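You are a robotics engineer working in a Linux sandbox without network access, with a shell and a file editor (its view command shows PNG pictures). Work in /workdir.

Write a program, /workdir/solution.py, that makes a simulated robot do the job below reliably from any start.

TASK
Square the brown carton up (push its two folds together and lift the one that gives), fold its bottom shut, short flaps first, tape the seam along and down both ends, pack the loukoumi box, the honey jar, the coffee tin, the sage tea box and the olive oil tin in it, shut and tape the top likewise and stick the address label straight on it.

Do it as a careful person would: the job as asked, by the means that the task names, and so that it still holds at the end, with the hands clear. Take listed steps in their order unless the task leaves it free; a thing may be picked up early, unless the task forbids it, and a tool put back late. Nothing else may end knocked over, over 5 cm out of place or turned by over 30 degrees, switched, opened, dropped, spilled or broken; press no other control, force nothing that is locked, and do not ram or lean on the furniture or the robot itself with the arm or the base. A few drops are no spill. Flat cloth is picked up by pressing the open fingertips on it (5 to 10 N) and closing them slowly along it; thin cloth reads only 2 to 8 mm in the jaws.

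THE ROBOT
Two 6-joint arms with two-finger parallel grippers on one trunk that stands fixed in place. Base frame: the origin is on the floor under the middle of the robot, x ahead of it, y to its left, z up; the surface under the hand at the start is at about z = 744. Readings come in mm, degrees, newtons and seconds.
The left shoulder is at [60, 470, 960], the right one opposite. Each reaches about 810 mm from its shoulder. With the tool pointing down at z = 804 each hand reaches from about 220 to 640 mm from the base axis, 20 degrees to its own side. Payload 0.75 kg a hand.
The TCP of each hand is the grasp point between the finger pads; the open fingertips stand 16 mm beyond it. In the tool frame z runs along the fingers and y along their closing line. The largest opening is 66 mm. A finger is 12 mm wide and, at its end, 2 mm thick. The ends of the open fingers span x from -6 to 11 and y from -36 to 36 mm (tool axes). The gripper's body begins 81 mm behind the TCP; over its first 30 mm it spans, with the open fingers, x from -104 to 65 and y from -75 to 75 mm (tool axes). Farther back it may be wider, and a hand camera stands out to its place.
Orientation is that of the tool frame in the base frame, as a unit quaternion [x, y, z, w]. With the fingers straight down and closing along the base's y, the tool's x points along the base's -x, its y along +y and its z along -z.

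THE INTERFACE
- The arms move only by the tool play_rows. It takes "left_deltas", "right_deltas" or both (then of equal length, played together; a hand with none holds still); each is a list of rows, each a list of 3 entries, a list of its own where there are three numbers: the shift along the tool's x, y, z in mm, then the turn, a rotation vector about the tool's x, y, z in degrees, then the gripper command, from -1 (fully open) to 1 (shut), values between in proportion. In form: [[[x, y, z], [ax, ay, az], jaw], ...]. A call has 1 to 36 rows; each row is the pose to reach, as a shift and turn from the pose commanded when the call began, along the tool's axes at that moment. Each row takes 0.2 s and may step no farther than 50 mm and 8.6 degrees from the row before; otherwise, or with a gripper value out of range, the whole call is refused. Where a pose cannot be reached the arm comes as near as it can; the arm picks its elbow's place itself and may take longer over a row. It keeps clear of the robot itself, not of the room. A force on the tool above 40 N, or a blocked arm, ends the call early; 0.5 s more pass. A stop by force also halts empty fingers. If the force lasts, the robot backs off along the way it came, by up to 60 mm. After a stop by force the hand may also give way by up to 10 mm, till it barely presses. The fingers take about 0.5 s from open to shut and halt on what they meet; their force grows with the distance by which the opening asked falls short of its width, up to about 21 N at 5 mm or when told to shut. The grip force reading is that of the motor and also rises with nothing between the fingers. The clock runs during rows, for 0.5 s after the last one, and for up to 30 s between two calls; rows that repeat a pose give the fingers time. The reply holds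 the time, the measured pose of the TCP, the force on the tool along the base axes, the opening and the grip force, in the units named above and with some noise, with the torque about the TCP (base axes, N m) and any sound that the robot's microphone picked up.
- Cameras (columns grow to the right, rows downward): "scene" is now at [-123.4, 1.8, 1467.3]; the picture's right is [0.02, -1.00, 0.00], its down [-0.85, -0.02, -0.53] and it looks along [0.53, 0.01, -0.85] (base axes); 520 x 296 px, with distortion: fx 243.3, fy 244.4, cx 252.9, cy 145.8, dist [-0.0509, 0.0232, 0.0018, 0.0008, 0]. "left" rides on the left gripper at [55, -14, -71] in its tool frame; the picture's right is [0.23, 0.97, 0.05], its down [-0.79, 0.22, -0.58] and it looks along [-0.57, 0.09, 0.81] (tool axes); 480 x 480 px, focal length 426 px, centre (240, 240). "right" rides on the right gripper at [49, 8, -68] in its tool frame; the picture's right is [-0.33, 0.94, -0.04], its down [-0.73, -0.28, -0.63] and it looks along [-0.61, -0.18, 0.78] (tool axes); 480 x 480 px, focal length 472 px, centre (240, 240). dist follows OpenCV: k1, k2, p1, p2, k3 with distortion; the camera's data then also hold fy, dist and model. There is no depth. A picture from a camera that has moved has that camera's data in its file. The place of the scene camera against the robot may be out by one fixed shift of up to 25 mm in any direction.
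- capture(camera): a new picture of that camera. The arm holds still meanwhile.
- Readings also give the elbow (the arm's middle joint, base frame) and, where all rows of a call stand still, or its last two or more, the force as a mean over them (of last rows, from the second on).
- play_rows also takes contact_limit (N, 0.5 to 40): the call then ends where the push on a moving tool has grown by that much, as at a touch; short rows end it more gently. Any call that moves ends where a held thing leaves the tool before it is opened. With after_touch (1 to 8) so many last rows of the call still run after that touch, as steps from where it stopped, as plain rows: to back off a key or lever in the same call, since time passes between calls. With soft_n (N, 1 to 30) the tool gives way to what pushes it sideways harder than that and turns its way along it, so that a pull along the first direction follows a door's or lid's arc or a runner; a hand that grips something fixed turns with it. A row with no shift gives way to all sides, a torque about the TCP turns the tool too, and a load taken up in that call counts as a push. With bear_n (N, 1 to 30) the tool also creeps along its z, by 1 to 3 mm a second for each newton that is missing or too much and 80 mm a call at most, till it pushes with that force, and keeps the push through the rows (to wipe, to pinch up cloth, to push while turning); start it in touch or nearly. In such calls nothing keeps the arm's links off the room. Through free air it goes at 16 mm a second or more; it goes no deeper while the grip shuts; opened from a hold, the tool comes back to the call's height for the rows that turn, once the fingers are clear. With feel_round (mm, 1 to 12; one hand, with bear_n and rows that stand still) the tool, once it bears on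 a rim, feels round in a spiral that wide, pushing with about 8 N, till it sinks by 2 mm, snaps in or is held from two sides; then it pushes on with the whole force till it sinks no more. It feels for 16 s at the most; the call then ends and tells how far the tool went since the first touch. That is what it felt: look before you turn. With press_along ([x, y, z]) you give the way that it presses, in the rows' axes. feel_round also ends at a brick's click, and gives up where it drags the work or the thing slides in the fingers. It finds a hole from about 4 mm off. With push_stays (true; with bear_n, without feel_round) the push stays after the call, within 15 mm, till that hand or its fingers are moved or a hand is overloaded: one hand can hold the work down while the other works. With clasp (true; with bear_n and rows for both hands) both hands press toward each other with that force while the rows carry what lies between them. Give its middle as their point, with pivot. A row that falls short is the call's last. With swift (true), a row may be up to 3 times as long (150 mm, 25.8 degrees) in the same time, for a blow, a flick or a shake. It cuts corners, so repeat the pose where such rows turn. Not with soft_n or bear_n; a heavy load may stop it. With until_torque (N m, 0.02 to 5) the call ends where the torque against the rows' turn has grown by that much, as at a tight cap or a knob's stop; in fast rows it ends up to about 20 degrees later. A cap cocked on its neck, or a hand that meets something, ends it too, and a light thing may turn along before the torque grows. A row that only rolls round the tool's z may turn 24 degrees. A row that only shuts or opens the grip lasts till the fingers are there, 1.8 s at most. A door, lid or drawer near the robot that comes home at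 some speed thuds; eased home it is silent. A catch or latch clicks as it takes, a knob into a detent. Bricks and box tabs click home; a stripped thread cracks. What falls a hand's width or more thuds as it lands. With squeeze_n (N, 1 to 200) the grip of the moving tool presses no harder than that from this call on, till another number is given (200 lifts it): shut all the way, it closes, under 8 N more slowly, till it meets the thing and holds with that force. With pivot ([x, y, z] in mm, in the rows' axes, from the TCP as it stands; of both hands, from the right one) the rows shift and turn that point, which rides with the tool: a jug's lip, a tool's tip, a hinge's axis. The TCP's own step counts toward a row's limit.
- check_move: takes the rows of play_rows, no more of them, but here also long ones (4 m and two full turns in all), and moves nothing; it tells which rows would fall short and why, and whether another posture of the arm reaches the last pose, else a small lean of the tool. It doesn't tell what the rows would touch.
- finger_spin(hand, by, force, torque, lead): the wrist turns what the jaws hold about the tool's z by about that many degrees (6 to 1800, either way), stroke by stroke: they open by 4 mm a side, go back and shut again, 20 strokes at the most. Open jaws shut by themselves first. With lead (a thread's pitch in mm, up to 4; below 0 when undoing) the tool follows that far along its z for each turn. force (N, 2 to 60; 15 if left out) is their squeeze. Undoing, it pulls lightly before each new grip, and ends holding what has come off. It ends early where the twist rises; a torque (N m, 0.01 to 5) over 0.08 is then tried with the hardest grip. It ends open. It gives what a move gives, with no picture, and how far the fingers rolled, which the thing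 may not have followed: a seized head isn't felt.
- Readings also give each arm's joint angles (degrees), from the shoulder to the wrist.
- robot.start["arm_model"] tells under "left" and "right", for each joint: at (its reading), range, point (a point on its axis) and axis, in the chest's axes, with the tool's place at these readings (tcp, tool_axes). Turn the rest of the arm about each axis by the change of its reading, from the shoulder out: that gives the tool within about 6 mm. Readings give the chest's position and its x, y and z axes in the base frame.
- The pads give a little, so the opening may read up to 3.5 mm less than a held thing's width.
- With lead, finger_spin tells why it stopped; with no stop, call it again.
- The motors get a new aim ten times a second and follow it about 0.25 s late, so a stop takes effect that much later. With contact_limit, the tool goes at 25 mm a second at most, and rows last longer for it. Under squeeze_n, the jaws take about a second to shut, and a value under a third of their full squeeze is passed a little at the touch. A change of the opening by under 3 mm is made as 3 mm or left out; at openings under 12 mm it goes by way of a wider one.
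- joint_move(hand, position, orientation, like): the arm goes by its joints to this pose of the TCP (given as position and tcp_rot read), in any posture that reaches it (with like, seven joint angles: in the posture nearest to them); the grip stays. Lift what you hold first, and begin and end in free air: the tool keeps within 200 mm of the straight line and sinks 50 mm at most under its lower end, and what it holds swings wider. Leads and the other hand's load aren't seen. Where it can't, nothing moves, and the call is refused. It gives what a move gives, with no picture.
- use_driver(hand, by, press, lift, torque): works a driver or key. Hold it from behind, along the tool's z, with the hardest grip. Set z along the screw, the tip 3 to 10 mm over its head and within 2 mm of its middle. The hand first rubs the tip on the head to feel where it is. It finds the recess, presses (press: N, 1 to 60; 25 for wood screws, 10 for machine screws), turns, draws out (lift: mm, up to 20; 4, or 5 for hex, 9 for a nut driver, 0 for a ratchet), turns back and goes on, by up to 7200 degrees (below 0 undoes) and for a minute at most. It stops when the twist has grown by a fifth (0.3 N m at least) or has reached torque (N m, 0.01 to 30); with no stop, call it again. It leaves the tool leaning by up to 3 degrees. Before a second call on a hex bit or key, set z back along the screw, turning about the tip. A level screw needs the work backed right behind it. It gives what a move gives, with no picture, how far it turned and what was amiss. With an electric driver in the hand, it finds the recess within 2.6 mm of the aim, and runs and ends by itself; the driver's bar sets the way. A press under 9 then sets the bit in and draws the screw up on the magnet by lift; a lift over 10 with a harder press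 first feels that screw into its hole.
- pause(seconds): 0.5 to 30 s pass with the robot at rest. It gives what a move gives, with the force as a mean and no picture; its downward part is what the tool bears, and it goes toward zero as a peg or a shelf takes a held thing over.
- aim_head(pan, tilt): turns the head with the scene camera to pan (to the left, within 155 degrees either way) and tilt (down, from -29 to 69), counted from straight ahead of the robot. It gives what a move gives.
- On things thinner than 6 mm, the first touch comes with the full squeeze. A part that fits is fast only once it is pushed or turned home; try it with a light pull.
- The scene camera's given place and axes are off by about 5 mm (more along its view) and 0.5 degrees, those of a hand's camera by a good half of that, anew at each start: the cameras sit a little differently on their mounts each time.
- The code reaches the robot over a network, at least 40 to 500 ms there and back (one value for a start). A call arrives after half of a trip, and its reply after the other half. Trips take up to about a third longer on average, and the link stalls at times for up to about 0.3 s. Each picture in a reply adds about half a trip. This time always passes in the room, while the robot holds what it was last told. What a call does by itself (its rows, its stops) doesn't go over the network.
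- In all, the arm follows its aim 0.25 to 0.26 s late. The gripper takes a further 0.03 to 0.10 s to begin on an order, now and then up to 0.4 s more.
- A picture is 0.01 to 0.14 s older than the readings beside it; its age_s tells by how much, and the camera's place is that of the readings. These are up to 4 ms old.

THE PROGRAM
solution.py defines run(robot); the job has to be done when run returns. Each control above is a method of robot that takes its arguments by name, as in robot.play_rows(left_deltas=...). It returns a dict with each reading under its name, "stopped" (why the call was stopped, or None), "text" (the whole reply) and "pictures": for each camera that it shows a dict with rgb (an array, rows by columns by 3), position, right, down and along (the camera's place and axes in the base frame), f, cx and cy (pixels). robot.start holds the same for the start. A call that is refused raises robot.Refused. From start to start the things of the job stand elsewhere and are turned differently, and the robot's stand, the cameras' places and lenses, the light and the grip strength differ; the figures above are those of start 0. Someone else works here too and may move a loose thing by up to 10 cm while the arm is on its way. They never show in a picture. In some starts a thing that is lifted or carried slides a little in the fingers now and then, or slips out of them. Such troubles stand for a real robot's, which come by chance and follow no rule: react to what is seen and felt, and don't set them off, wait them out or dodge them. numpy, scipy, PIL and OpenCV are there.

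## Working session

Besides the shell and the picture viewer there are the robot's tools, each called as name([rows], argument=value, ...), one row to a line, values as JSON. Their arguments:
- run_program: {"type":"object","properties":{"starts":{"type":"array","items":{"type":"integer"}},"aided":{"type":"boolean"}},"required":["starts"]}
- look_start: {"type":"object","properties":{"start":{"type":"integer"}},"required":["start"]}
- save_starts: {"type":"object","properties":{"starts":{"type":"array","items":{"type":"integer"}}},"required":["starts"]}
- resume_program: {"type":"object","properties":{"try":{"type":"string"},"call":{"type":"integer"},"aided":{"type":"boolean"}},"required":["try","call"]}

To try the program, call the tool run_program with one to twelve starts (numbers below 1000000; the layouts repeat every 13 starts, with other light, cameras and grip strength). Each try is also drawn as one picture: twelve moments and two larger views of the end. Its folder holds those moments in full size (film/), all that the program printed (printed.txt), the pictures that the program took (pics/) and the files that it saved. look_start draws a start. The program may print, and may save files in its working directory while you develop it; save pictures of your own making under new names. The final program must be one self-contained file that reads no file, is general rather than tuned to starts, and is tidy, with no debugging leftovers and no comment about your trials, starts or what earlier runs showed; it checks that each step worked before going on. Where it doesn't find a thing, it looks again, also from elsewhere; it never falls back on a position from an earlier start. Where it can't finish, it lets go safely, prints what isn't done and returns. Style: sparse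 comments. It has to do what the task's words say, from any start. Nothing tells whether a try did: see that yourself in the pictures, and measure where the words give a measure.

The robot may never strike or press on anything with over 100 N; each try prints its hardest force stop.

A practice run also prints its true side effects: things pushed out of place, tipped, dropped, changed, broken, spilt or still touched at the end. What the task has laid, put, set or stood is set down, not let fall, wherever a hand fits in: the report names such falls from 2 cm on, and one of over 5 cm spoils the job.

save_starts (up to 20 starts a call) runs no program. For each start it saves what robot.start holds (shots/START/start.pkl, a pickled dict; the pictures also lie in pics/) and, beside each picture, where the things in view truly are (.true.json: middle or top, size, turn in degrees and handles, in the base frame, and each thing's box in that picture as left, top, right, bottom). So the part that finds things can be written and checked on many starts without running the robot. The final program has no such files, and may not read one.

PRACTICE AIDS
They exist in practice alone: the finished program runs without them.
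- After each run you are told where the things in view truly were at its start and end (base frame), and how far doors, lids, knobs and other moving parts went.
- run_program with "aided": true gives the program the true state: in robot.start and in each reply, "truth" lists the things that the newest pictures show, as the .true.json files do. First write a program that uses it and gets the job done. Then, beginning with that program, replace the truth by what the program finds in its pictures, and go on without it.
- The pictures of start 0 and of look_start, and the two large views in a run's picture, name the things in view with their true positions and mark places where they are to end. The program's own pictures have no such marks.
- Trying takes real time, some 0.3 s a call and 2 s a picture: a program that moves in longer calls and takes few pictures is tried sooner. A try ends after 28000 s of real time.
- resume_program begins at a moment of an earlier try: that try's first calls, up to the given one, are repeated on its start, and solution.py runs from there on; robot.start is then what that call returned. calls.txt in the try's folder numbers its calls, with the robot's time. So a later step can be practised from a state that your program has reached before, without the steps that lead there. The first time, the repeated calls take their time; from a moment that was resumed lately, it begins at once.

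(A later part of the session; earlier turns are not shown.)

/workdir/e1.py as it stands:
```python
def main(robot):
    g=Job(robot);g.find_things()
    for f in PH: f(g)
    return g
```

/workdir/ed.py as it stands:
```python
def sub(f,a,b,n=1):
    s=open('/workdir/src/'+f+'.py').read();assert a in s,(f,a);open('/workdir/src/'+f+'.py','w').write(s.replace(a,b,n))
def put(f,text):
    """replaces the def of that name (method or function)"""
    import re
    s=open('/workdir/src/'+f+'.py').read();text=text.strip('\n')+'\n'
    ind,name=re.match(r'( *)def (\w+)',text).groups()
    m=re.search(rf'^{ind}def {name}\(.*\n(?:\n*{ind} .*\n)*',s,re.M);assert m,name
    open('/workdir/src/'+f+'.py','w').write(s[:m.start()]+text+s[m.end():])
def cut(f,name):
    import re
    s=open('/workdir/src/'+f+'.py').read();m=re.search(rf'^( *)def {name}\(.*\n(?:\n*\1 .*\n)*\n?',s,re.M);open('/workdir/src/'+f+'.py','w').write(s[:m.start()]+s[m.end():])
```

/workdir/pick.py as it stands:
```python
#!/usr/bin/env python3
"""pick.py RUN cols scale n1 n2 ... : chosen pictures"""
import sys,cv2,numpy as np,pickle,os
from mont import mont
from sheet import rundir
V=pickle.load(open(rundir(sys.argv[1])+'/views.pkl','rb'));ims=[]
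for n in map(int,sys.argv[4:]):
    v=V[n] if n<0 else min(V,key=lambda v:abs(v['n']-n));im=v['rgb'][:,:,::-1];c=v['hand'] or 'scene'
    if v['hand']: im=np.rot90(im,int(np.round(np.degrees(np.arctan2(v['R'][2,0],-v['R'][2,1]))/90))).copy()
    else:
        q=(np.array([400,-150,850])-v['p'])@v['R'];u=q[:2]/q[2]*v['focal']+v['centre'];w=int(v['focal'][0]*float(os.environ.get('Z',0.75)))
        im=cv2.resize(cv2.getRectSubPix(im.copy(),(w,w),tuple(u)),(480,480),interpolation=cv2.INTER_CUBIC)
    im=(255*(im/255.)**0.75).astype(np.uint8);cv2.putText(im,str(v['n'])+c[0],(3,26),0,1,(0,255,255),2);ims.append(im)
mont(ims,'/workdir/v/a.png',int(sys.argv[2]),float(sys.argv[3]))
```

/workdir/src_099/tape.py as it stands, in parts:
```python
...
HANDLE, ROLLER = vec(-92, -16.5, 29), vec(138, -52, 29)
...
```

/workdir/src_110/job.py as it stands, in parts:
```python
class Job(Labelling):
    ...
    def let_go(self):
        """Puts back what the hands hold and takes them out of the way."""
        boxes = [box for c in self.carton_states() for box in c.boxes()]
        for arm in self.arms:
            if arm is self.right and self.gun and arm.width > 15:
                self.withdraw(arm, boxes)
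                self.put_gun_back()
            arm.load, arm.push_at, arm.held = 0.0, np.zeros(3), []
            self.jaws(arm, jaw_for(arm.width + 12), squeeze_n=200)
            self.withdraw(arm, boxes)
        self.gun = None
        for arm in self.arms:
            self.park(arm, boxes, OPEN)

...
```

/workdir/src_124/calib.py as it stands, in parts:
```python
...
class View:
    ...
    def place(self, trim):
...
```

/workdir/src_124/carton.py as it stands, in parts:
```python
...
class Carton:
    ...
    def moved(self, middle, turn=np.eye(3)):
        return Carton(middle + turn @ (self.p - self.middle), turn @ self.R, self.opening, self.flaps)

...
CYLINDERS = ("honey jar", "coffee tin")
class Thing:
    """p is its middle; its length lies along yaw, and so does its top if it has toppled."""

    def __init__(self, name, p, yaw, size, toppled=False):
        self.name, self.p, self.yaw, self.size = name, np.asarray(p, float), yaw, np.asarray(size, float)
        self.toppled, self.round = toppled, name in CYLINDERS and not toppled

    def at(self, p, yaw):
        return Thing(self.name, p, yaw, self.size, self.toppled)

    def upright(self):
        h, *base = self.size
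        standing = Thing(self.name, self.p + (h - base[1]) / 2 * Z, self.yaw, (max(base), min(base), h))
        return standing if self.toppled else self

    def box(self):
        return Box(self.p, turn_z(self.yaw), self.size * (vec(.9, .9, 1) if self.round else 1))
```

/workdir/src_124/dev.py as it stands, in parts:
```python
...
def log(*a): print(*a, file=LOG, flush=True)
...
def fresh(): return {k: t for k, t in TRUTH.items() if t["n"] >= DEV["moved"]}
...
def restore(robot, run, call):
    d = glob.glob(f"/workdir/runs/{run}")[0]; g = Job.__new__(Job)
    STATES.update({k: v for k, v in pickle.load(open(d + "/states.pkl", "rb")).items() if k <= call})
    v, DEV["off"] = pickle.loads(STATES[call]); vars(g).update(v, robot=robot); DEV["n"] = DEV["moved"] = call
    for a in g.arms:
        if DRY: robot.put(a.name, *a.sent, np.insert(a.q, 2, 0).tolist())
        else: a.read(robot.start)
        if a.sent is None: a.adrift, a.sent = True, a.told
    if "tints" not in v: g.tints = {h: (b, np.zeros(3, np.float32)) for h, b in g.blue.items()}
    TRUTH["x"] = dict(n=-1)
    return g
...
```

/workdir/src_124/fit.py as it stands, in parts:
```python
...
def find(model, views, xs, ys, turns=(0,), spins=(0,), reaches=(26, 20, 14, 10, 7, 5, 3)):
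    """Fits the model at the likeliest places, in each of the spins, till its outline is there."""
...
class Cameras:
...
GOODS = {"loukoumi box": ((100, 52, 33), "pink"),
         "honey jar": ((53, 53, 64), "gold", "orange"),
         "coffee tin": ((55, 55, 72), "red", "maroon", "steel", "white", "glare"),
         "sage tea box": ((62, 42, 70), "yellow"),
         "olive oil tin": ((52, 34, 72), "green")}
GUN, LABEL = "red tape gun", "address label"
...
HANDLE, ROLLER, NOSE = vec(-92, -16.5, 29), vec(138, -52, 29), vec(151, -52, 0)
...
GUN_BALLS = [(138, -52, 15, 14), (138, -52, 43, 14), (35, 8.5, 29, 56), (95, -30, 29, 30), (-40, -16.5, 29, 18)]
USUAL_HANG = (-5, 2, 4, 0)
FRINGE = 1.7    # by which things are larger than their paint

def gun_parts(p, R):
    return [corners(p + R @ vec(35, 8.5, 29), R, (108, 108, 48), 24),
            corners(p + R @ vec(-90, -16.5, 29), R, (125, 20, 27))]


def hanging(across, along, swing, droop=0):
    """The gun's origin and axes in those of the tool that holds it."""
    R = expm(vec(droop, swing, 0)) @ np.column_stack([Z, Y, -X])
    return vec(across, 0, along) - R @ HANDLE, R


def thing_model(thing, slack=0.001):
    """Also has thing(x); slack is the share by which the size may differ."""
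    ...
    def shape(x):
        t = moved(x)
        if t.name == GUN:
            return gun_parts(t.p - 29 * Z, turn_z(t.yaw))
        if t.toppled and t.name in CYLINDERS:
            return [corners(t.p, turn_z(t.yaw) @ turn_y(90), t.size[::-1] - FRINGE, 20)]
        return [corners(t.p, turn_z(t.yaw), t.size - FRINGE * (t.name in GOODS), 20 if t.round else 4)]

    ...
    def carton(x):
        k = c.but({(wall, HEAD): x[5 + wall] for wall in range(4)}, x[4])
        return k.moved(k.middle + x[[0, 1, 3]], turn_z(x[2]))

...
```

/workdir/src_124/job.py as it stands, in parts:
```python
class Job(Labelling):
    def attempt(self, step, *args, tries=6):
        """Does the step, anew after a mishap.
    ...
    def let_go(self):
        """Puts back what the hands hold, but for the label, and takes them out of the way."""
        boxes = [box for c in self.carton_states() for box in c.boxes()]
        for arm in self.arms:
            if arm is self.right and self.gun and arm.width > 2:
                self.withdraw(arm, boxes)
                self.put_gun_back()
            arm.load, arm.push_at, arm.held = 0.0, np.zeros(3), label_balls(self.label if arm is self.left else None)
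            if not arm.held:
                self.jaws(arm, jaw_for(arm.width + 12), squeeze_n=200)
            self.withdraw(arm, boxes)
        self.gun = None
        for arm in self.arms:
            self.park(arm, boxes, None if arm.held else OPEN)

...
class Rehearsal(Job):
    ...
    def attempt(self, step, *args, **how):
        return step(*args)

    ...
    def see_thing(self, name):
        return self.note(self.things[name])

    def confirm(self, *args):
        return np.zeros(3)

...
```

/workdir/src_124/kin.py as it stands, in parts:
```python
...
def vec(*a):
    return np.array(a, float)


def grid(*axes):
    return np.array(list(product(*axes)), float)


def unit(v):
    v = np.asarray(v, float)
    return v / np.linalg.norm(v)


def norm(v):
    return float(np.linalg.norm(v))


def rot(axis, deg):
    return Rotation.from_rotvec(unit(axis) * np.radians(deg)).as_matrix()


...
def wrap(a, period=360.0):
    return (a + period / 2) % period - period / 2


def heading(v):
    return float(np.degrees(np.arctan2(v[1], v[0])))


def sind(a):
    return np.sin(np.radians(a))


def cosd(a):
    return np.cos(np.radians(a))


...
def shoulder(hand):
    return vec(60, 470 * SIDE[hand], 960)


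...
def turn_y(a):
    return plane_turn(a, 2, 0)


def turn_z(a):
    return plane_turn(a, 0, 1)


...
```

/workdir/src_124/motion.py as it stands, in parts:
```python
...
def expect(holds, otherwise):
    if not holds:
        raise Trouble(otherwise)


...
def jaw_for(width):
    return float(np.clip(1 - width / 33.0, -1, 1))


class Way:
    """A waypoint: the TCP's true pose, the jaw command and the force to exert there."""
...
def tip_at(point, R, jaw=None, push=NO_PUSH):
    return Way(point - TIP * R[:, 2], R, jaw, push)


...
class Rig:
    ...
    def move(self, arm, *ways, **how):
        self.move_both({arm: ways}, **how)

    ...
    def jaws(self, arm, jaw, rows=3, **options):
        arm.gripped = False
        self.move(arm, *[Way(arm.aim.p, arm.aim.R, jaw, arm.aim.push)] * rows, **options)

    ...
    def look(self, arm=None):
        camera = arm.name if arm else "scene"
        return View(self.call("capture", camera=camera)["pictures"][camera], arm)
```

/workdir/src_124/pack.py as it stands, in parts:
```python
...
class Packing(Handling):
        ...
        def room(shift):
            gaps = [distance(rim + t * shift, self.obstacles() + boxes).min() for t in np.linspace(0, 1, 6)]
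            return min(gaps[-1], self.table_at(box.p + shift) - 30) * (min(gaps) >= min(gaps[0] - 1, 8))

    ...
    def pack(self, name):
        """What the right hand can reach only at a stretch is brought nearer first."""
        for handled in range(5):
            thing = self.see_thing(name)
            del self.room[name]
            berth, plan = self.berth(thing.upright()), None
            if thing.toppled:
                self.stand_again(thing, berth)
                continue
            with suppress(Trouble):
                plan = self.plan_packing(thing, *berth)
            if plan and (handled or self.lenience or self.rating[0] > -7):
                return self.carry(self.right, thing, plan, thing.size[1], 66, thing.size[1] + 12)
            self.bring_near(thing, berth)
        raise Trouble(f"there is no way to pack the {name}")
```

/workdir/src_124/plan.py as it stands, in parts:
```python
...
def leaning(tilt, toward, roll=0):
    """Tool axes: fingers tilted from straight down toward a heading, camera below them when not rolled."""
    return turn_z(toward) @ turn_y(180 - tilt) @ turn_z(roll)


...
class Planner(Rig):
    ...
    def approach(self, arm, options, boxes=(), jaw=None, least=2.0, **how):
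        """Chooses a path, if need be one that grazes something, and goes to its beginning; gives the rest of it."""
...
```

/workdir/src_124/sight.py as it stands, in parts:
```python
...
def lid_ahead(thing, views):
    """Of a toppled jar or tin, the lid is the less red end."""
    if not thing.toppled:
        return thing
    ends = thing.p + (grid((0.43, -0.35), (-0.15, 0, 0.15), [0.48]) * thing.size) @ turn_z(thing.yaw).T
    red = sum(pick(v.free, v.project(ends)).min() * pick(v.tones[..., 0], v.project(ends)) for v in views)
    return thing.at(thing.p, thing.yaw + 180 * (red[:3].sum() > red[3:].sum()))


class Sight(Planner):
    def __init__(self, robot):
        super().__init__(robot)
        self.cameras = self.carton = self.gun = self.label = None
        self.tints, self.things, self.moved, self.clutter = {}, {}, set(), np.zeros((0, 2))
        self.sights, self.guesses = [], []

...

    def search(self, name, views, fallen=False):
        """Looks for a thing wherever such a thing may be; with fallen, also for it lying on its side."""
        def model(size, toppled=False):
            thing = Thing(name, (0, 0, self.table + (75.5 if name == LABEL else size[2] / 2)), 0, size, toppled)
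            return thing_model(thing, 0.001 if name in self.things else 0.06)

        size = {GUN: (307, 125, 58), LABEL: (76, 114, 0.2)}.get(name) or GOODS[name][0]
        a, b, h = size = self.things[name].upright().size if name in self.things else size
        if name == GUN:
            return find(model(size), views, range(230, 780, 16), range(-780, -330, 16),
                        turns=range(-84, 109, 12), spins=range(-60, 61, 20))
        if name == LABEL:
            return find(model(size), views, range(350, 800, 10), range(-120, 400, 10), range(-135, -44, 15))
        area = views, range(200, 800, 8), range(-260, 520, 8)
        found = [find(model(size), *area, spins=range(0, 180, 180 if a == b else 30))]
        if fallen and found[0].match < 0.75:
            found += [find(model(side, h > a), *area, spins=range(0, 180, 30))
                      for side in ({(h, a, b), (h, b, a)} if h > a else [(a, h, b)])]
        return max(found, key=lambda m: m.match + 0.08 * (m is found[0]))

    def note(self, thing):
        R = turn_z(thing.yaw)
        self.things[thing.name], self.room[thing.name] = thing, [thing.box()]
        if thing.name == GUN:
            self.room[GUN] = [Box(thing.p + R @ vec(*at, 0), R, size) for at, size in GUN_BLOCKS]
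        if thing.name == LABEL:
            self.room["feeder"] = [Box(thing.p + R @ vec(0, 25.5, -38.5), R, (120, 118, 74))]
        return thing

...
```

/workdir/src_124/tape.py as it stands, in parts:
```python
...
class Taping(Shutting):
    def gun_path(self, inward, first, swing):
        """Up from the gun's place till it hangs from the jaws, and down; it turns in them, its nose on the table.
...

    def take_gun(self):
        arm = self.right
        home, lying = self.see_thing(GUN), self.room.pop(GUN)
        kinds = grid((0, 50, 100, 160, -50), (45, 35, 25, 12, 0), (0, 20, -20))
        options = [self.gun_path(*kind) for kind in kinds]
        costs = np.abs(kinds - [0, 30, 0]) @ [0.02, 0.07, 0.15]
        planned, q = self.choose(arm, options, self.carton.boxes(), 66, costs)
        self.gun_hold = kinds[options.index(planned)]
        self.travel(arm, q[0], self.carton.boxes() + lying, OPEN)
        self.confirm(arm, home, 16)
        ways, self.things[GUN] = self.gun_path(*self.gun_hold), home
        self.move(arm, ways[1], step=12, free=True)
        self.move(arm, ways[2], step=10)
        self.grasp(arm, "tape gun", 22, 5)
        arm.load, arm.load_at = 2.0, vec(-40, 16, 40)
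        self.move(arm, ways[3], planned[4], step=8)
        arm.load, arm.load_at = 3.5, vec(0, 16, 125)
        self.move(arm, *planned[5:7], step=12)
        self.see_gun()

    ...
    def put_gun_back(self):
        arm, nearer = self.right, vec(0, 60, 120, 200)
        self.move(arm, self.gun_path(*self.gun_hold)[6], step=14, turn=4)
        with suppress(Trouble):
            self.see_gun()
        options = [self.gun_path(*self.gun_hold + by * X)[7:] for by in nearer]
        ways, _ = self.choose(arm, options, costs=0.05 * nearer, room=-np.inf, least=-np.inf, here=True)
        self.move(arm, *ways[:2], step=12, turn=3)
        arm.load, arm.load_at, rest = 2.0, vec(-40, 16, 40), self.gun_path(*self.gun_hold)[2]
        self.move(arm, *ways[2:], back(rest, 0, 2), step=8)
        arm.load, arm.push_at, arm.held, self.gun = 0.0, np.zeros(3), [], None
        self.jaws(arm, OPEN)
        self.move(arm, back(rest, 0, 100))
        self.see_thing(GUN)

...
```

```bash
cd /workdir && grep -n "def turn_\|def rot\|def wrap\|def heading\|def grid" -A2 src/kin.py | head -40; python3 - <<'E'
from ed import *
sub('fit','''USUAL_HANG = (-5, 2, 4, 0)
''','''GUN_RESTS = {0: 0, 180: 0, -90: 21, 90: 7.5}    # by how much its nose points up when it lies rolled so far
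USUAL_HANG = (-5, 2, 4, 0)
''')
sub('fit','''def hanging(across''','''def gun_axes(gun):
    return turn_z(gun.yaw) @ turn_y(-GUN_RESTS[gun.toppled]) @ rot(X, gun.toppled)


def hanging(across''')
sub('fit','gun_parts(t.p - 29 * Z, turn_z(t.yaw))','gun_parts(t.p - 29 * gun_axes(t)[:, 2], gun_axes(t))')
sub('carton','''    """p is its middle; its length lies along yaw, and so does its top if it has toppled."""

    def __init__(self, name, p, yaw, size, toppled=False):''','''    """p is its middle; its length lies along yaw, and so does its top if it has toppled.

    For the tape gun, toppled is the angle by which it has rolled over."""

    def __init__(self, name, p, yaw, size, toppled=0):''')
sub('sight','''    if not thing.toppled:
        return thing
    ends''','''    if not thing.toppled or thing.name not in CYLINDERS:
        return thing
    ends''')
put('sight','''    def search(self, name, views, fallen=False):
        """Looks for a thing wherever such a thing may be; with fallen, also for it lying on another side."""
        def model(size, toppled=0):
            thing = Thing(name, (0, 0, self.table + (75.5 if name == LABEL else size[2] / 2)), 0, size, toppled)
            return thing_model(thing, 0.001 if name in self.things else 0.06)

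        if name == LABEL:
            return find(model((76, 114, 0.2)), views, range(350, 800, 10), range(-120, 400, 10), range(-135, -44, 15))
        if name == GUN:
            area = range(230, 780, 16), range(-780, -330, 16), range(-84, 109 + 156 * fallen, 12)
            found = [find(model((307, 125, 58)), views, *area, range(-60, 61, 20))]
            falls = [((307, 58, 98) if roll % 180 else (307, 125, 58), roll) for roll in GUN_RESTS if roll]
        else:
            a, b, h = size = self.things[name].upright().size if name in self.things else GOODS[name][0]
            area = range(200, 800, 8), range(-260, 520, 8), [0]
            found = [find(model(size), views, *area, range(0, 180, 180 if a == b else 30))]
            falls = [(side, h > a) for side in ({(h, a, b), (h, b, a)} if h > a else [(a, h, b)])]
        if fallen and found[0].match < 0.75:
            spins = range(-40, 41, 20) if name == GUN else range(0, 180, 30)
            found += [find(model(*fall), views, *area, spins) for fall in falls]
        return max(found, key=lambda m: m.match + 0.08 * (m is found[0]))
''')
sub('sight','if thing.name == GUN:\n            self.room[GUN]','if thing.name == GUN and not thing.toppled:\n            self.room[GUN]')
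sub('sight','self.cameras = self.carton = self.gun = self.label = None','self.cameras = self.carton = self.gun = self.gun_home = self.label = None')
put('tape','''    def gun_path(self, place, inward, first, swing):
        """Up from a place of the gun till it hangs from the jaws, and down; it turns in them, its nose on the table.

        The jaws cannot hold it out far, so on the way down its nose skims the table as it tilts."""
        p, R = self.gun or hanging(*USUAL_HANG)
        nose = vec(*(place.p + gun_axes(place) @ (HANDLE + 200 * X))[:2], self.table + HANDLE[2])
        near = inward * unit((shoulder("right") - place.p) * [1, 1, 0])
        hold, tip = vec(-186 - first / 3, 0, 8 - first / 11), (p + R @ NOSE)[[2, 0]]
        up = ((85, 0, 0, first, 0), (40, 0, 0, first, 0), (0, 0, 0, first, 0), (80, 0, 0, (first + 45) / 2, swing / 2),
              (156, 0, 0, 45, swing), (206, 0, .4, 28, swing), (246, 0, 1, 0, swing))
        down = [(norm(tip) * cosd(slant) + gap - (HANDLE + hold)[2], norm(tip) * sind(slant) - 175, share,
                 slant + heading(tip), swing)
                for slant, gap, share in ((18, 30, .6), (21, 6, .5), (30, 1, .4), (39, -3, .3))]
        return [Way(nose + turn_z(place.yaw + turn) @ (hold + vec(-draw, 0, height)) + share * near,
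                    leaning(tilt, place.yaw + turn, place.toppled))
                for height, draw, share, tilt, turn in (*up, *down, (95, 22, .15, (first + 50) / 2, swing / 2))]
''')
sub('tape','''    def take_gun(self):
        arm = self.right
        home, lying = self.see_thing(GUN), self.room.pop(GUN)
        kinds = grid((0, 50, 100, 160, -50), (45, 35, 25, 12, 0), (0, 20, -20))
        options = [self.gun_path(*kind) for kind in kinds]
''','''    def tip_gun(self, gun):
        """Tips a gun that has come to stand on its edge back onto its plate."""
        arm, R, boxes = self.right, gun_axes(gun), self.carton.boxes()
        hub, standing = gun.p + R @ vec(35, 8.5, 0), self.room.pop(GUN)
        options = [[tip_at(hub + out * R[:, 2] + up * Z, leaning(tilt, heading(-R[:, 2]) + skew, roll))
                    for out, up in ((60, 110), (60, 30), (26, 30), (-25, 48), (-25, 110))]
                   for tilt, skew, roll in product((20, 35), (0, 40, -40), range(0, 360, 45))]
        ways = self.approach(arm, options, [boxes + standing] * 2 + [boxes] * 3, jaw_for(14))
        self.moved.add(GUN)
        self.move(arm, *ways, step=7)
        expect(self.see_thing(GUN).toppled % 180 == 0, "the tape gun still stands on its edge")

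    def take_gun(self):
        """A gun that has slipped out is taken up where it lies, but still goes back to the place it had."""
        if self.see_thing(GUN).toppled % 180:
            self.tip_gun(self.things[GUN])
        arm, gun, lying = self.right, self.things[GUN], self.room.pop(GUN)
        home = self.gun_home or gun
        turn = wrap(gun.yaw + gun.toppled - home.yaw)
        stops = [home.at(home.p, home.yaw + share * turn) for share in (2 / 3, 1 / 3, 0) if self.gun_home]
        kinds = grid((0, 50, 100, 160, -50), (45, 35, 25, 12, 0), (0, 20, -20))
        options = [self.gun_path(gun, *kind)[:7] + [self.gun_path(stop, *kind)[6] for stop in stops]
                   + self.gun_path(home, *kind)[7:] for kind in kinds]
''')
sub('tape','''        self.confirm(arm, home, 16)
        ways, self.things[GUN] = self.gun_path(*self.gun_hold), home
''','''        self.confirm(arm, gun, 16)
        ways, self.things[GUN] = self.gun_path(self.things[GUN], *self.gun_hold), gun
''')
sub('tape','''        arm.load, arm.load_at = 2.0, vec(-40, 16, 40)
        self.move(arm, ways[3]''','''        arm.load, arm.load_at, self.gun_home = 2.0, vec(-40, 16, 40), home
        self.move(arm, ways[3]''')
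sub('tape','''        arm, nearer = self.right, vec(0, 60, 120, 200)
        self.move(arm, self.gun_path(*self.gun_hold)[6], step=14, turn=4)''','''        arm, home, nearer = self.right, self.gun_home, vec(0, 60, 120, 200)
        self.move(arm, self.gun_path(home, *self.gun_hold)[6], step=14, turn=4)''')
sub('tape','self.gun_path(*self.gun_hold + by * X)','self.gun_path(home, *self.gun_hold + by * X)')
sub('tape','self.gun_path(*self.gun_hold)[2]','self.gun_path(home, *self.gun_hold)[2]')
sub('tape','''        arm.load, arm.push_at, arm.held, self.gun = 0.0, np.zeros(3), [], None
''','''        arm.load, arm.push_at, arm.held = 0.0, np.zeros(3), []
        self.things[GUN], self.gun, self.gun_home = home, None, None
''')
sub('pack','''            if plan and (handled or self.lenience or self.rating[0] > -7):''','''            strained = self.rating[0] < -7 or any("force" in mishap for mishap in self.mishaps)
            if plan and (handled or self.lenience or not strained):''')
E
sed -n 1,75p src/tape.py | tail -50; cat off.py | head -40
```

```text
22:def grid(*axes):
23-    return np.array(list(product(*axes)), float)
24-
--
35:def rot(axis, deg):
36-    return Rotation.from_rotvec(unit(axis) * np.radians(deg)).as_matrix()
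37-
--
47:def wrap(a, period=360.0):
48-    return (a + period / 2) % period - period / 2
49-
--
51:def heading(v):
52-    return float(np.degrees(np.arctan2(v[1], v[0])))
53-
--
87:def turn_y(a):
88-    return plane_turn(a, 2, 0)
89-
--
91:def turn_z(a):
92-    return plane_turn(a, 0, 1)
93-
        hub, standing = gun.p + R @ vec(35, 8.5, 0), self.room.pop(GUN)
        options = [[tip_at(hub + out * R[:, 2] + up * Z, leaning(tilt, heading(-R[:, 2]) + skew, roll))
                    for out, up in ((60, 110), (60, 30), (26, 30), (-25, 48), (-25, 110))]
                   for tilt, skew, roll in product((20, 35), (0, 40, -40), range(0, 360, 45))]
        ways = self.approach(arm, options, [boxes + standing] * 2 + [boxes] * 3, jaw_for(14))
        self.moved.add(GUN)
        self.move(arm, *ways, step=7)
        expect(self.see_thing(GUN).toppled % 180 == 0, "the tape gun still stands on its edge")

    def take_gun(self):
        """A gun that has slipped out is taken up where it lies, but still goes back to the place it had."""
        if self.see_thing(GUN).toppled % 180:
            self.tip_gun(self.things[GUN])
        arm, gun, lying = self.right, self.things[GUN], self.room.pop(GUN)
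        home = self.gun_home or gun
        turn = wrap(gun.yaw + gun.toppled - home.yaw)
        stops = [home.at(home.p, home.yaw + share * turn) for share in (2 / 3, 1 / 3, 0) if self.gun_home]
        kinds = grid((0, 50, 100, 160, -50), (45, 35, 25, 12, 0), (0, 20, -20))
        options = [self.gun_path(gun, *kind)[:7] + [self.gun_path(stop, *kind)[6] for stop in stops]
                   + self.gun_path(home, *kind)[7:] for kind in kinds]
        costs = np.abs(kinds - [0, 30, 0]) @ [0.02, 0.07, 0.15]
        planned, q = self.choose(arm, options, self.carton.boxes(), 66, costs)
        self.gun_hold = kinds[options.index(planned)]
        self.travel(arm, q[0], self.carton.boxes() + lying, OPEN)
        self.confirm(arm, gun, 16)
        ways, self.things[GUN] = self.gun_path(self.things[GUN], *self.gun_hold), gun
        self.move(arm, ways[1], step=12, free=True)
        self.move(arm, ways[2], step=10)
        self.grasp(arm, "tape gun", 22, 5)
        arm.load, arm.load_at, self.gun_home = 2.0, vec(-40, 16, 40), home
        self.move(arm, ways[3], planned[4], step=8)
        arm.load, arm.load_at = 3.5, vec(0, 16, 125)
        self.move(arm, *planned[5:7], step=12)
        self.see_gun()

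    def gun_way(self, roller, lean, toward, push=NO_PUSH):
        """The roller at this place, its axis level, the handle leaning toward a heading."""
        p, R = self.gun
        go = turn_z(toward)[:, 0]
        axis = np.cross(Z, go)
        tool = rot(axis, lean) @ np.column_stack([-Z, -go, axis]) @ R.T
        self.right.push_at = p + R @ ROLLER
        return Way(roller - tool @ self.right.push_at, tool, push=push)

    def swing_gun(self, roller, lean):
        """Brings the roller over the carton with the gun hanging all the way."""
        (p, R), aim, c = self.gun, self.right.aim, self.carton
        nose, _, axis = (aim.R @ R).T
        go = unit(np.cross(axis, Z))
        now = np.r_[aim.p + aim.R @ (p + R @ ROLLER), np.degrees(np.arctan2(-nose @ go, -nose[2])), heading(go)]
import pickle,sys,os,glob
from sheet import rundir
from mont import mont
for f in ('kin','calib','motion','plan','carton','fit','sight','square','turn','pack','shut','tape','label','job'): exec(open(f'/workdir/src/{f}.py').read())
np.set_printoptions(precision=1,suppress=True,linewidth=190)
def views(run):
    out={}
    for d in pickle.load(open(rundir(run)+'/views.pkl','rb')):
        v=View.__new__(View);v.__dict__.update(d);out[v.n]=v
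    return out
def ortho(v,o,e1,e2,r1,r2,s=3,grid=20):
    A,B=np.meshgrid(np.arange(r1[0],r1[1],1/s),np.arange(r2[1],r2[0],-1/s))
    u=v.project(o+A.reshape(-1,1)*e1+B.reshape(-1,1)*e2).astype(np.float32).reshape(*A.shape,2)
    im=cv2.remap(v.rgb[:,:,::-1],u,None,cv2.INTER_CUBIC);im=(255*(im/255.)**.7).astype(np.uint8);g=im.copy()
    for k in range(-1000,1000,grid):
        x=int((k-r1[0])*s);y=int((r2[1]-k)*s)
        cv2.line(g,(x,0),(x,9999),(0,255,0),1);cv2.line(g,(0,y),(9999,y),(0,255,0),1)
    im=cv2.addWeighted(im,.75,g,.25,0)
    for k in range(-1000,1000,grid):
        cv2.putText(im,str(k),(int((k-r1[0])*s),10),0,.35,(0,255,255));cv2.putText(im,str(k),(0,int((r2[1]-k)*s)),0,.35,(0,255,255))
    return im
import json
def shot(st):
    S=pickle.load(open(f'/workdir/shots/{st}/start.pkl','rb'));TR={}
    for f in glob.glob(f'/workdir/shots/{st}/pics/*.true.json'):
        d=json.load(open(f))
        for t in (d if isinstance(d,list) else d['things']): TR[t['name']]=t
    return S,TR
def cal(s):
    d=pickle.load(open(f'/workdir/cal/{s}.pkl','rb'));V=[]
    for k in d['V']:
        v=View.__new__(View);v.__dict__.update(k);v.told=(v.p,v.R);v.maps={};V.append(v)
    d['V']=V;return d
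def crop(v,m,size=240,reach=4,paint=False,pad=1.25):
    P=m.points(m.x);W,n=outline(v,m.shape(m.x),m.covered)
    if len(n)<8: return None
    u=W@v.project(P);c=(u.min(0)+u.max(0))/2;w=np.ptp(u,axis=0).max()*pad+10;k=size/w
    A=np.array([[k,0,size/2-k*c[0]],[0,k,size/2-k*c[1]]])
    src=(255*(v.rgb[:,:,::-1]/255.)**.75).astype(np.uint8) if not paint else np.dstack([(painted(v,m.paints)*255).astype(np.uint8)]*3)
    src=src.copy();src[~v.free]=src[~v.free]//2+np.uint8([60,0,60])
```

```bash
cd /workdir && grep -n "\.load\b" src/*.py | grep -v "^src/dev\|^src/tape"; grep "^==" runs/127_start209/log.txt | head -14; python3 - <<'E'
from ed import *
sub('job','if arm is self.right and self.gun and arm.width > 2:','if arm.load and arm.width > 2:')
E
cat > e2.py <<'E'
def drops(g,ks):
    a=g.right
    for k in ks:
        g.attempt(g.take_gun)
        W=g.gun_path(g.gun_home,*g.gun_hold)
        g.move(a,*W[6:k+1],step=12,turn=3)
        g.jaws(a,jaw_for(30),5);a.load=0
        g.let_go();g.look();log('DROP',k,fresh().get(GUN))
        g.attempt(g.take_gun)
        g.put_gun_back();log('BACK',fresh().get(GUN))
    return g
def main(robot):
    return drops(restore(robot,'127_start209',CALL),(8,7,9,6))
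E
n=$(grep "^== .* lay_strip" runs/127_start209/log.txt | head -1 | cut -d' ' -f2); echo $n; sed -i "s/CALL/$n/" e2.py; ./mk e1.py && ./fuzz 42 43; ./mk e2.py
```

```text
src/job.py:31:            arm.load, arm.push_at, arm.held = 0.0, np.zeros(3), label_balls(self.label if arm is self.left else None)
src/motion.py:49:        self.load, self.load_at, self.push_at, self.held = 0.0, np.zeros(3), np.zeros(3), []
src/motion.py:84:        outer = torques(self.name, q, way.p + way.R @ self.load_at, -self.load * Z)
== 0 survey  0s
== 61 square_up  155s
== 61 drag  165s
== 69 drag  191s
== 77 unfold  205s
== 100 lock  251s
== 107 at_best_spot  272s
== 107 shut 390 -150 763 276s
== 107 stand_up 390 -150 763 276s
== 116 fold_left_flap  301s
== 125 fold_flaps  318s
== 153 slide 390 -150 763 -10 388s
== 159 lay_strip  400s
== 209 at_best_spot  520s
159
```

```bash
cd /workdir && cat fuzz; ls /tmp/dry* | head; tail -2 /tmp/dry*4[23]*/log.txt
```

```text
#!/bin/bash
# fuzz FROM TO
cd /workdir; export OMP_NUM_THREADS=1 OPENBLAS_NUM_THREADS=1; cp solution.py /tmp/fz_solution.py
echo "$@" | tr ' ' '\n' | xargs -P2 -I{} sh -c 'FUZZ={} SOL=/tmp/fz_solution.py python3 dry.py 0 > /tmp/fz{}.txt 2>&1'
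for k in "$@"; do if grep -q -E "FAIL|TROUBLE" /tmp/dryf$k/log.txt; then echo "$k $(grep FUZZ /tmp/dryf$k/log.txt) :: $(grep TROUBLE /tmp/dryf$k/log.txt | cut -d' ' -f5- | uniq -c | tr -s ' \n' ' ' | cut -c1-200) $(grep FAIL /tmp/dryf$k/log.txt | cut -c1-200)"; fi; done
/tmp/dry:
log.txt
rec.pkl
views.pkl

/tmp/dry0:
log.txt
rec.pkl
seen.pkl
states.pkltail: option used in invalid context -- 2
```

resume_program(try="runs/127_start209", call=159, aided=true)

```text
start 209: the program ran to its end; ended at 392 s after 1 calls; force stops 0; side effects: none; picture: runs/132_start209/film.png
truly, at the start (base frame, mm): brown carton middle [457.0, -129.0, 734.0], turned -91.0 degrees; loukoumi box middle [330.0, 147.0, 750.0], turned -108.0 degrees; brown carton inside top [412.0, -129.0, 816.0], turned -91.0 degrees; honey jar middle [419.0, 130.0, 764.0], turned -179.0 degrees; coffee tin middle [550.0, 115.0, 766.0], turned -69.0 degrees; sage tea box middle [400.0, 317.0, 768.0], turned -157.0 degrees; olive oil tin middle [270.0, 275.0, 766.0], turned 2.0 degrees; address label middle [519.0, 220.0, 808.0], turned -86.0 degrees; brown carton front bottom flap middle [365.0, -128.0, 734.0], turned to 0.0 degrees (shut 90.0, open 0.0); brown carton left bottom flap middle [370.0, -88.0, 741.0], turned to 0.0 degrees (shut 90.0, open 0.0); brown carton left wall middle [458.0, -89.0, 741.0], turned to 2.0 degrees (shut 90.0, open 0.0); brown carton back bottom flap middle [363.0, -288.0, 744.0], turned to 0.0 degrees (shut 90.0, open 0.0); brown carton back wall middle [454.0, -289.0, 744.0], turned to 178.0 degrees (shut 90.0, open 0.0); brown carton front top flap middle [548.0, -131.0, 734.0], turned to 0.0 degrees (shut 90.0, open 0.0); brown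 carton left top flap middle [545.0, -91.0, 741.0], turned to 0.0 degrees (shut 90.0, open 0.0); brown carton back top flap middle [545.0, -291.0, 744.0], turned to 0.0 degrees (shut 90.0, open 0.0)
truly, at the end (base frame, mm): brown carton middle [308.0, -141.0, 864.0], turned -93.0 degrees; loukoumi box middle [330.0, 147.0, 750.0], turned -108.0 degrees; honey jar middle [419.0, 130.0, 764.0], turned -179.0 degrees; coffee tin middle [550.0, 115.0, 766.0], turned -69.0 degrees; sage tea box middle [400.0, 317.0, 768.0], turned -157.0 degrees; olive oil tin middle [270.0, 275.0, 766.0], turned 2.0 degrees; address label middle [519.0, 220.0, 808.0], turned -86.0 degrees; brown carton left bottom flap middle [394.0, -65.0, 913.0], turned to 87.1 degrees (shut 90.0, open 0.0); brown carton right bottom flap middle [384.0, -227.0, 913.0], turned to 87.3 degrees (shut 90.0, open 0.0); brown carton front bottom flap middle [337.0, -143.0, 943.0], turned to 46.7 degrees (shut 90.0, open 0.0); brown carton left wall middle [397.0, -24.0, 864.0], turned to 89.8 degrees (shut 90.0, open 0.0); brown carton back bottom flap middle [439.0, -149.0, 940.0], turned to 51.0 degrees (shut 90.0, open 0.0); brown carton back wall middle [471.0, -151.0, 864.0], turned to 90.2 degrees (shut 90.0, open 0.0); brown carton left top flap middle [397.0, -24.0, 777.0], turned to 0.0 degrees (shut 90.0, open 0.0); brown carton front top flap middle [308.0, -141.0, 773.0], turned to 0.7 degrees (shut 90.0, open 0.0); red tape gun middle [481.0, -536.0, 761.0], turned -33.0 degrees
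truly, parts that move: brown carton front bottom flap turns from 90 (shut) to 0 (open) degrees: 0 at the start, -3.6 to 90.3 on the way, 46.7 at the end; brown carton left bottom flap turns from 90 (shut) to 0 (open) degrees: 0 at the start, 0 to 116.2 on the way, 87.1 at the end; brown carton left wall turns from 90 (shut) to 0 (open) degrees: 2 at the start, 2 to 100.9 on the way, 89.8 at the end; brown carton back bottom flap turns from 90 (shut) to 0 (open) degrees: 0 at the start, -6 to 90.3 on the way, 51 at the end; brown carton back wall turns from 90 (shut) to 0 (open) degrees: 178 at the start, 79.1 to 178 on the way, 90.2 at the end; brown carton front top flap turns from 90 (shut) to 0 (open) degrees: 0 at the start, 0 to 6.8 on the way, 0.7 at the end; brown carton left top flap turns from 90 (shut) to 0 (open) degrees: 0 at the start, 0 to 0 on the way, 0 at the end; brown carton back top flap turns from 90 (shut) to 0 (open) degrees: 0 at the start, -0.8 to 5.2 on the way, 1.1 at the end
```

```bash
cd /workdir && tail -n 1 runs/132_start209/log.txt /tmp/dryf42/log.txt /tmp/dryf43/log.txt; sed -i 's/g = Job.__new__(Job)$/g = Job.__new__(Job); g.gun_home = None/' src/dev.py; ./mk e2.py
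```

```text
==> runs/132_start209/log.txt <==
FAIL drops > attempt > take_gun AttributeError: 'Job' object has no attribute 'gun_home'

==> /tmp/dryf42/log.txt <==
== 372 end 124s

==> /tmp/dryf43/log.txt <==
== 377 end 118s
```

resume_program(try="runs/127_start209", call=159, aided=true)

```text
start 209: the program ran to its end; ended at 814 s after 184 calls; force stops 0; side effects: none; picture: runs/133_start209/film.png
truly, at the start (base frame, mm): brown carton middle [457.0, -129.0, 734.0], turned -91.0 degrees; loukoumi box middle [330.0, 147.0, 750.0], turned -108.0 degrees; brown carton inside top [412.0, -129.0, 816.0], turned -91.0 degrees; honey jar middle [419.0, 130.0, 764.0], turned -179.0 degrees; coffee tin middle [550.0, 115.0, 766.0], turned -69.0 degrees; sage tea box middle [400.0, 317.0, 768.0], turned -157.0 degrees; olive oil tin middle [270.0, 275.0, 766.0], turned 2.0 degrees; address label middle [519.0, 220.0, 808.0], turned -86.0 degrees; brown carton front bottom flap middle [365.0, -128.0, 734.0], turned to 0.0 degrees (shut 90.0, open 0.0); brown carton left bottom flap middle [370.0, -88.0, 741.0], turned to 0.0 degrees (shut 90.0, open 0.0); brown carton left wall middle [458.0, -89.0, 741.0], turned to 2.0 degrees (shut 90.0, open 0.0); brown carton back bottom flap middle [363.0, -288.0, 744.0], turned to 0.0 degrees (shut 90.0, open 0.0); brown carton back wall middle [454.0, -289.0, 744.0], turned to 178.0 degrees (shut 90.0, open 0.0); brown carton front top flap middle [548.0, -131.0, 734.0], turned to 0.0 degrees (shut 90.0, open 0.0); brown carton left top flap middle [545.0, -91.0, 741.0], turned to 0.0 degrees (shut 90.0, open 0.0); brown carton back top flap middle [545.0, -291.0, 744.0], turned to 0.0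 degrees (shut 90.0, open 0.0)
truly, at the end (base frame, mm): brown carton middle [308.0, -141.0, 864.0], turned -93.0 degrees; loukoumi box middle [330.0, 147.0, 750.0], turned -108.0 degrees; honey jar middle [419.0, 130.0, 764.0], turned -179.0 degrees; coffee tin middle [550.0, 115.0, 766.0], turned -69.0 degrees; sage tea box middle [400.0, 317.0, 768.0], turned -157.0 degrees; olive oil tin middle [270.0, 275.0, 766.0], turned 2.0 degrees; address label middle [519.0, 220.0, 808.0], turned -86.0 degrees; brown carton right wall middle [382.0, -268.0, 864.0], turned to 89.8 degrees (shut 90.0, open 0.0); brown carton right bottom flap middle [384.0, -227.0, 913.0], turned to 87.3 degrees (shut 90.0, open 0.0); red tape gun middle [491.0, -538.0, 760.0], turned -24.0 degrees; brown carton right top flap middle [382.0, -268.0, 777.0], turned to -0.0 degrees (shut 90.0, open 0.0); brown carton front bottom flap middle [337.0, -143.0, 943.0], turned to 46.7 degrees (shut 90.0, open 0.0); brown carton back bottom flap middle [439.0, -149.0, 940.0], turned to 51.0 degrees (shut 90.0, open 0.0); notched rail middle [350.0, 729.0, 767.0], turned -42.0 degrees; notched rail middle [375.0, 757.0, 767.0], turned -42.0 degrees; brown carton back wall middle [471.0, -151.0, 864.0], turned to 90.2 degrees (shut 90.0, open 0.0)
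truly, parts that move: brown carton front bottom flap turns from 90 (shut) to 0 (open) degrees: 0 at the start, 0 to 46.7 on the way, 46.7 at the end; brown carton left bottom flap turns from 90 (shut) to 0 (open) degrees: 0 at the start, 0 to 87.1 on the way, 87.1 at the end; brown carton left wall turns from 90 (shut) to 0 (open) degrees: 2 at the start, 2 to 89.8 on the way, 89.8 at the end; brown carton back bottom flap turns from 90 (shut) to 0 (open) degrees: 0 at the start, 0 to 51 on the way, 51 at the end; brown carton back wall turns from 90 (shut) to 0 (open) degrees: 178 at the start, 90.2 to 178 on the way, 90.2 at the end; brown carton front top flap turns from 90 (shut) to 0 (open) degrees: 0 at the start, 0 to 0.7 on the way, 0.7 at the end; brown carton left top flap turns from 90 (shut) to 0 (open) degrees: 0 at the start, 0 to 0 on the way, 0 at the end; brown carton back top flap turns from 90 (shut) to 0 (open) degrees: 0 at the start, 0 to 1.1 on the way, 1.1 at the end
```

```bash
cd /workdir; ./lg 133:209 | grep -e DROP -e BACK -e TROUBLE -e FAIL -e '^ T ' -e '^ G ' -e '!!' -e end | sed "s/{'name': 'red tape gun', //; s/'size[^]]*\], //" | cut -c1-170
```

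```text
 T 160 red tape gun 482 -535 763 0.86/81 err 0 0 2 tilt 0
 G 170 15 -36 239 0.74/142 true 16 -36 238
DROP 8 'centre': [381.0, -522.0, 782.0], 'yaw': -36.0, 'tilt': 90, 'foot_top_z': [668.0, 895.0], 'handles': [[305.0, -467.0, 764.0]], 'n': 177}
 T 184 red tape gun 439 -564 782 toppled 307 58 98 y144 0.13/82 0.84/87 None
 T 193 red tape gun 408 -481 782 toppled 307 58 98 y-19 0.19/69 0.74/90 None
 T 205 red tape gun 408 -481 782 toppled 307 58 98 y-19 0.75/90 err 0 1 -1 tilt 90
 T 214 red tape gun 362 -597 762 0.13/95 0.74/414 None
 G 224 7 -36 235 0.66/148 true 11 -35 231
 G 227 5 -36 233 0.72/149 true 10 -35 230
 T 232 red tape gun 482 -535 763 0.83/61 err 0 -4 2 tilt 0
BACK 'centre': [481.0, -532.0, 761.0], 'yaw': -31.0, 'tilt': 0, 'foot_top_z': [732.0, 790.0], 'handles': [[392.0, -498.0, 761.0]], 'n': 232}
 T 233 red tape gun 482 -535 763 0.82/62 err 0 -4 2 tilt 0
 G 243 10 -36 234 0.73/140 true 11 -36 233
DROP 7 'centre': [491.0, -538.0, 760.0], 'yaw': -24.0, 'tilt': 176, 'foot_top_z': [719.0, 800.0], 'handles': [[413.0, -484.0, 754.0]], 'n': 249}
 T 256 red tape gun 317 -456 762 0.31/80 0.52/78 None
 T 274 red tape gun 317 -456 762 0.33/94 0.52/78 None
 T 292 red tape gun 317 -456 762 0.32/94 0.51/78 None
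 T 308 red tape gun 313 -466 762 0.31/94 0.53/78 None
 T 327 red tape gun 314 -466 762 0.34/94 0.54/79 None
 T 343 red tape gun 317 -456 762 0.35/94 0.56/77 None
FAIL drops > attempt > take_gun > choose <run_path>.Trouble: there is no room for the right hand (-inf mm)
```

```bash
cd /workdir && sed -n 41,80p off.py; grep " pic " runs/133_start209/log.txt | awk '$1>176 && $1<258 {printf "%s%s ",$1,substr($3,1,1)}'; ./lr 133:209 184 206 120 | grep -v "^[0-9]* l p"; Z=1.7 python3 pick.py 133:209 4 0.7 178 180 182 207 250 252 254 210
```

```text
    im=cv2.warpAffine(src,A,(size,size),flags=cv2.INTER_CUBIC)
    for p in u: cv2.circle(im,tuple((p*k+A[:,2]).round().astype(int)),1,(0,255,0),-1)
    for p in edges(v,m,reach)[2]: cv2.circle(im,tuple((p*k+A[:,2]).round().astype(int)),0,(0,0,255),-1)
    cv2.putText(im,str(getattr(v,'n',''))+(v.hand or 's')[0],(2,12),0,.45,(0,255,255));return im
class NoRobot:
    class Refused(Exception): pass
    def __init__(s,st): s.start=shot(st)[0]
def stock(s,cls=None):
    d=cal(s);V=d['V'];g=(cls or Sight)(NoRobot(s));g.table=744.;g.cameras=Cameras(d['trims'],d['cov']);return (g,V,d['TR'],*g.take_stock(V))
def job(s):
    g=Job.__new__(Job);vars(g).update(pickle.load(open(f'/workdir/cal/g{s}.pkl','rb')));return g
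WHY=[]
def why(g=None):
    """explain failures of choose"""
    old=Planner.choose
    def new(s,arm,options,boxes=(),width=None,*a,**k):
        try: return old(s,arm,options,boxes,width,*a,**k)
        except Trouble as e:
            if not options: raise
            p,R=np.array([[w.p for w in o] for o in options]),np.array([[w.R for w in o] for o in options]);q=postures(arm.name,p-arm.trim[6:9],R);q=q.reshape(-1,*q.shape[2:])
            m=margin(q-arm.trim[:6]).min(-1);ok=(m>2.5)&(np.abs(q[...,4]).min(-1)>8)&(np.abs(np.diff(q,axis=1)).max((1,2),initial=0)<75)
            if not ok.any(): qq=q[m.argmax()];mm=np.minimum(qq-LIMITS[:,0],LIMITS[:,1]-qq);WHY.append((arm.name[0],'lim',round(m.max()),*map(int,np.unravel_index(mm.argmin(),mm.shape))));raise
            best=None
            for qq in q[ok][:60]:
                worst=[]
                for i,x in enumerate(qq):
                    c,r,l=arm_balls(arm,x,arm.width if width is None else width)
                    bs=boxes[i] if len(boxes) and isinstance(boxes[0],list) else boxes
                    for n,b in [('platform',PLATFORM)]+[(n,b) for n,v in s.room.items() for b in v]+list(enumerate(bs)):
                        d=np.where(l>b.touch,distance(c,[b])-r,999);worst.append((round(d.min()),i,str(n),int(d.argmin())))
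                    d=np.where(l>30,c[:,2]-r-s.table,999);worst.append((round(d.min()),i,'table',int(d.argmin())))
                best=max(best or min(worst),min(worst))
            WHY.append((arm.name[0],best[2][:4],best[0],best[1],best[3]));raise
    Planner.choose=new
DEV={}
_d=open('/workdir/src/dev.py').read()
exec(_d[_d.index('def ff('):_d.index('_call, _look')]+_d[_d.index('NAMES ='):_d.index('_fit = fit')])

def tr(f):
    WHY.clear()
177s 178s 179s 181r 183r 188s 190r 192r 198l 200r 204s 205s 209s 211r 213r 216r 217s 223s 224r 226s 227r 232s 233s 235r 236s 242s 243r 249s 250s 251s 253r 255r 184 r p [332 -481 1040] e [1.7 -0.9 -0 ] F [1 0 -6] w 65.8
 T 184 red tape gun 439 -564 782 toppled 307 58 98 y144 0.13/82 0.84/87 None
 chose r 11 of 48 score -0.9 gap 20.4 tilt 20 toward 94 [-19 13 105 19 71 14]
185 r p [375 -595 911] e [-0.3 1.7 -0.2] F [-7 4 1] w 14.5
186 r p [426 -528 914] e [1.2 0.4 1.9] F [2 -0 -7] w 14.5
== 186 seek red tape gun 65s
 chose r 0 of 1 score -0.3 gap 166.9 tilt 0 toward -180 [-2 -17 112 0 85 -2]
187 r p [332 -478 1040] e [1.8 1.7 0.3] F [8 -0 2] w 65.8
 chose r 17 of 270 score -0.3 gap 76.4 tilt 24 toward -146 [15 5 111 -8 87 19]
189 r p [337 -424 943] e [0.4 0.2 1.7] F [-8 -2 -2] w 65.8
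 chose r 17 of 270 score -0.6 gap 101.8 tilt 23 toward 144 [-18 5 111 7 86 -37]
191 r p [330 -537 943] e [-2.2 -0.1 1.8] F [6 -2 -1] w 65.8
 chose r 0 of 1 score -0.4 gap 166.9 tilt 0 toward -180 [-2 -17 112 0 85 -2]
193 r p [329 -480 1040] e [-0.9 -0.3 0.3] F [8 -2 3] w 65.8
 T 193 red tape gun 408 -481 782 toppled 307 58 98 y-19 0.19/69 0.74/90 None
== 193 let_go 81s
195 r p [329 -480 1040] e [-0.6 -0.3 0.3] F [7 -1 4] w 65.8
 chose l 10 of 270 score -3.8 gap 41.9 tilt 76 toward -61 [54 -1 122 -22 -18 -158]
 chose r 33 of 270 score -8.0 gap 66.2 tilt 21 toward 168 [17 -1 88 11 112 -36]
199 r p [326 -351 1095] e [0.8 0.4 -1.7] F [-8 -2 -5] w 65.8
 chose l 0 of 1 score -1.6 gap 166.8 tilt 0 toward -180 [-2 -17 111 0 85 -2]
 chose r 0 of 1 score -0.3 gap 32.8 tilt 0 toward -180 [-2 -17 112 0 85 -2]
203 r p [331 -480 1039] e [0.6 0.2 -0.6] F [7 -0 3] w 65.8
 C 204 (387 -145 864) y-93 t0 o90 H[46 86 50 86] 0.79/759 0.79/764 err (-1 0 0) y-0.3 o0 H[0 -2 -1 nan]
 T 205 red tape gun 408 -481 782 toppled 307 58 98 y-19 0.75/90 err 0 1 -1 tilt 90
 chose r 20 of 48 score -0.9 gap 17.2 tilt 20 toward -149 [-1 21 93 -10 83 -29]
206 r p [467 -432 913] e [0.9 1.1 1.4] F [-11 -2 -1] w 14.5
```

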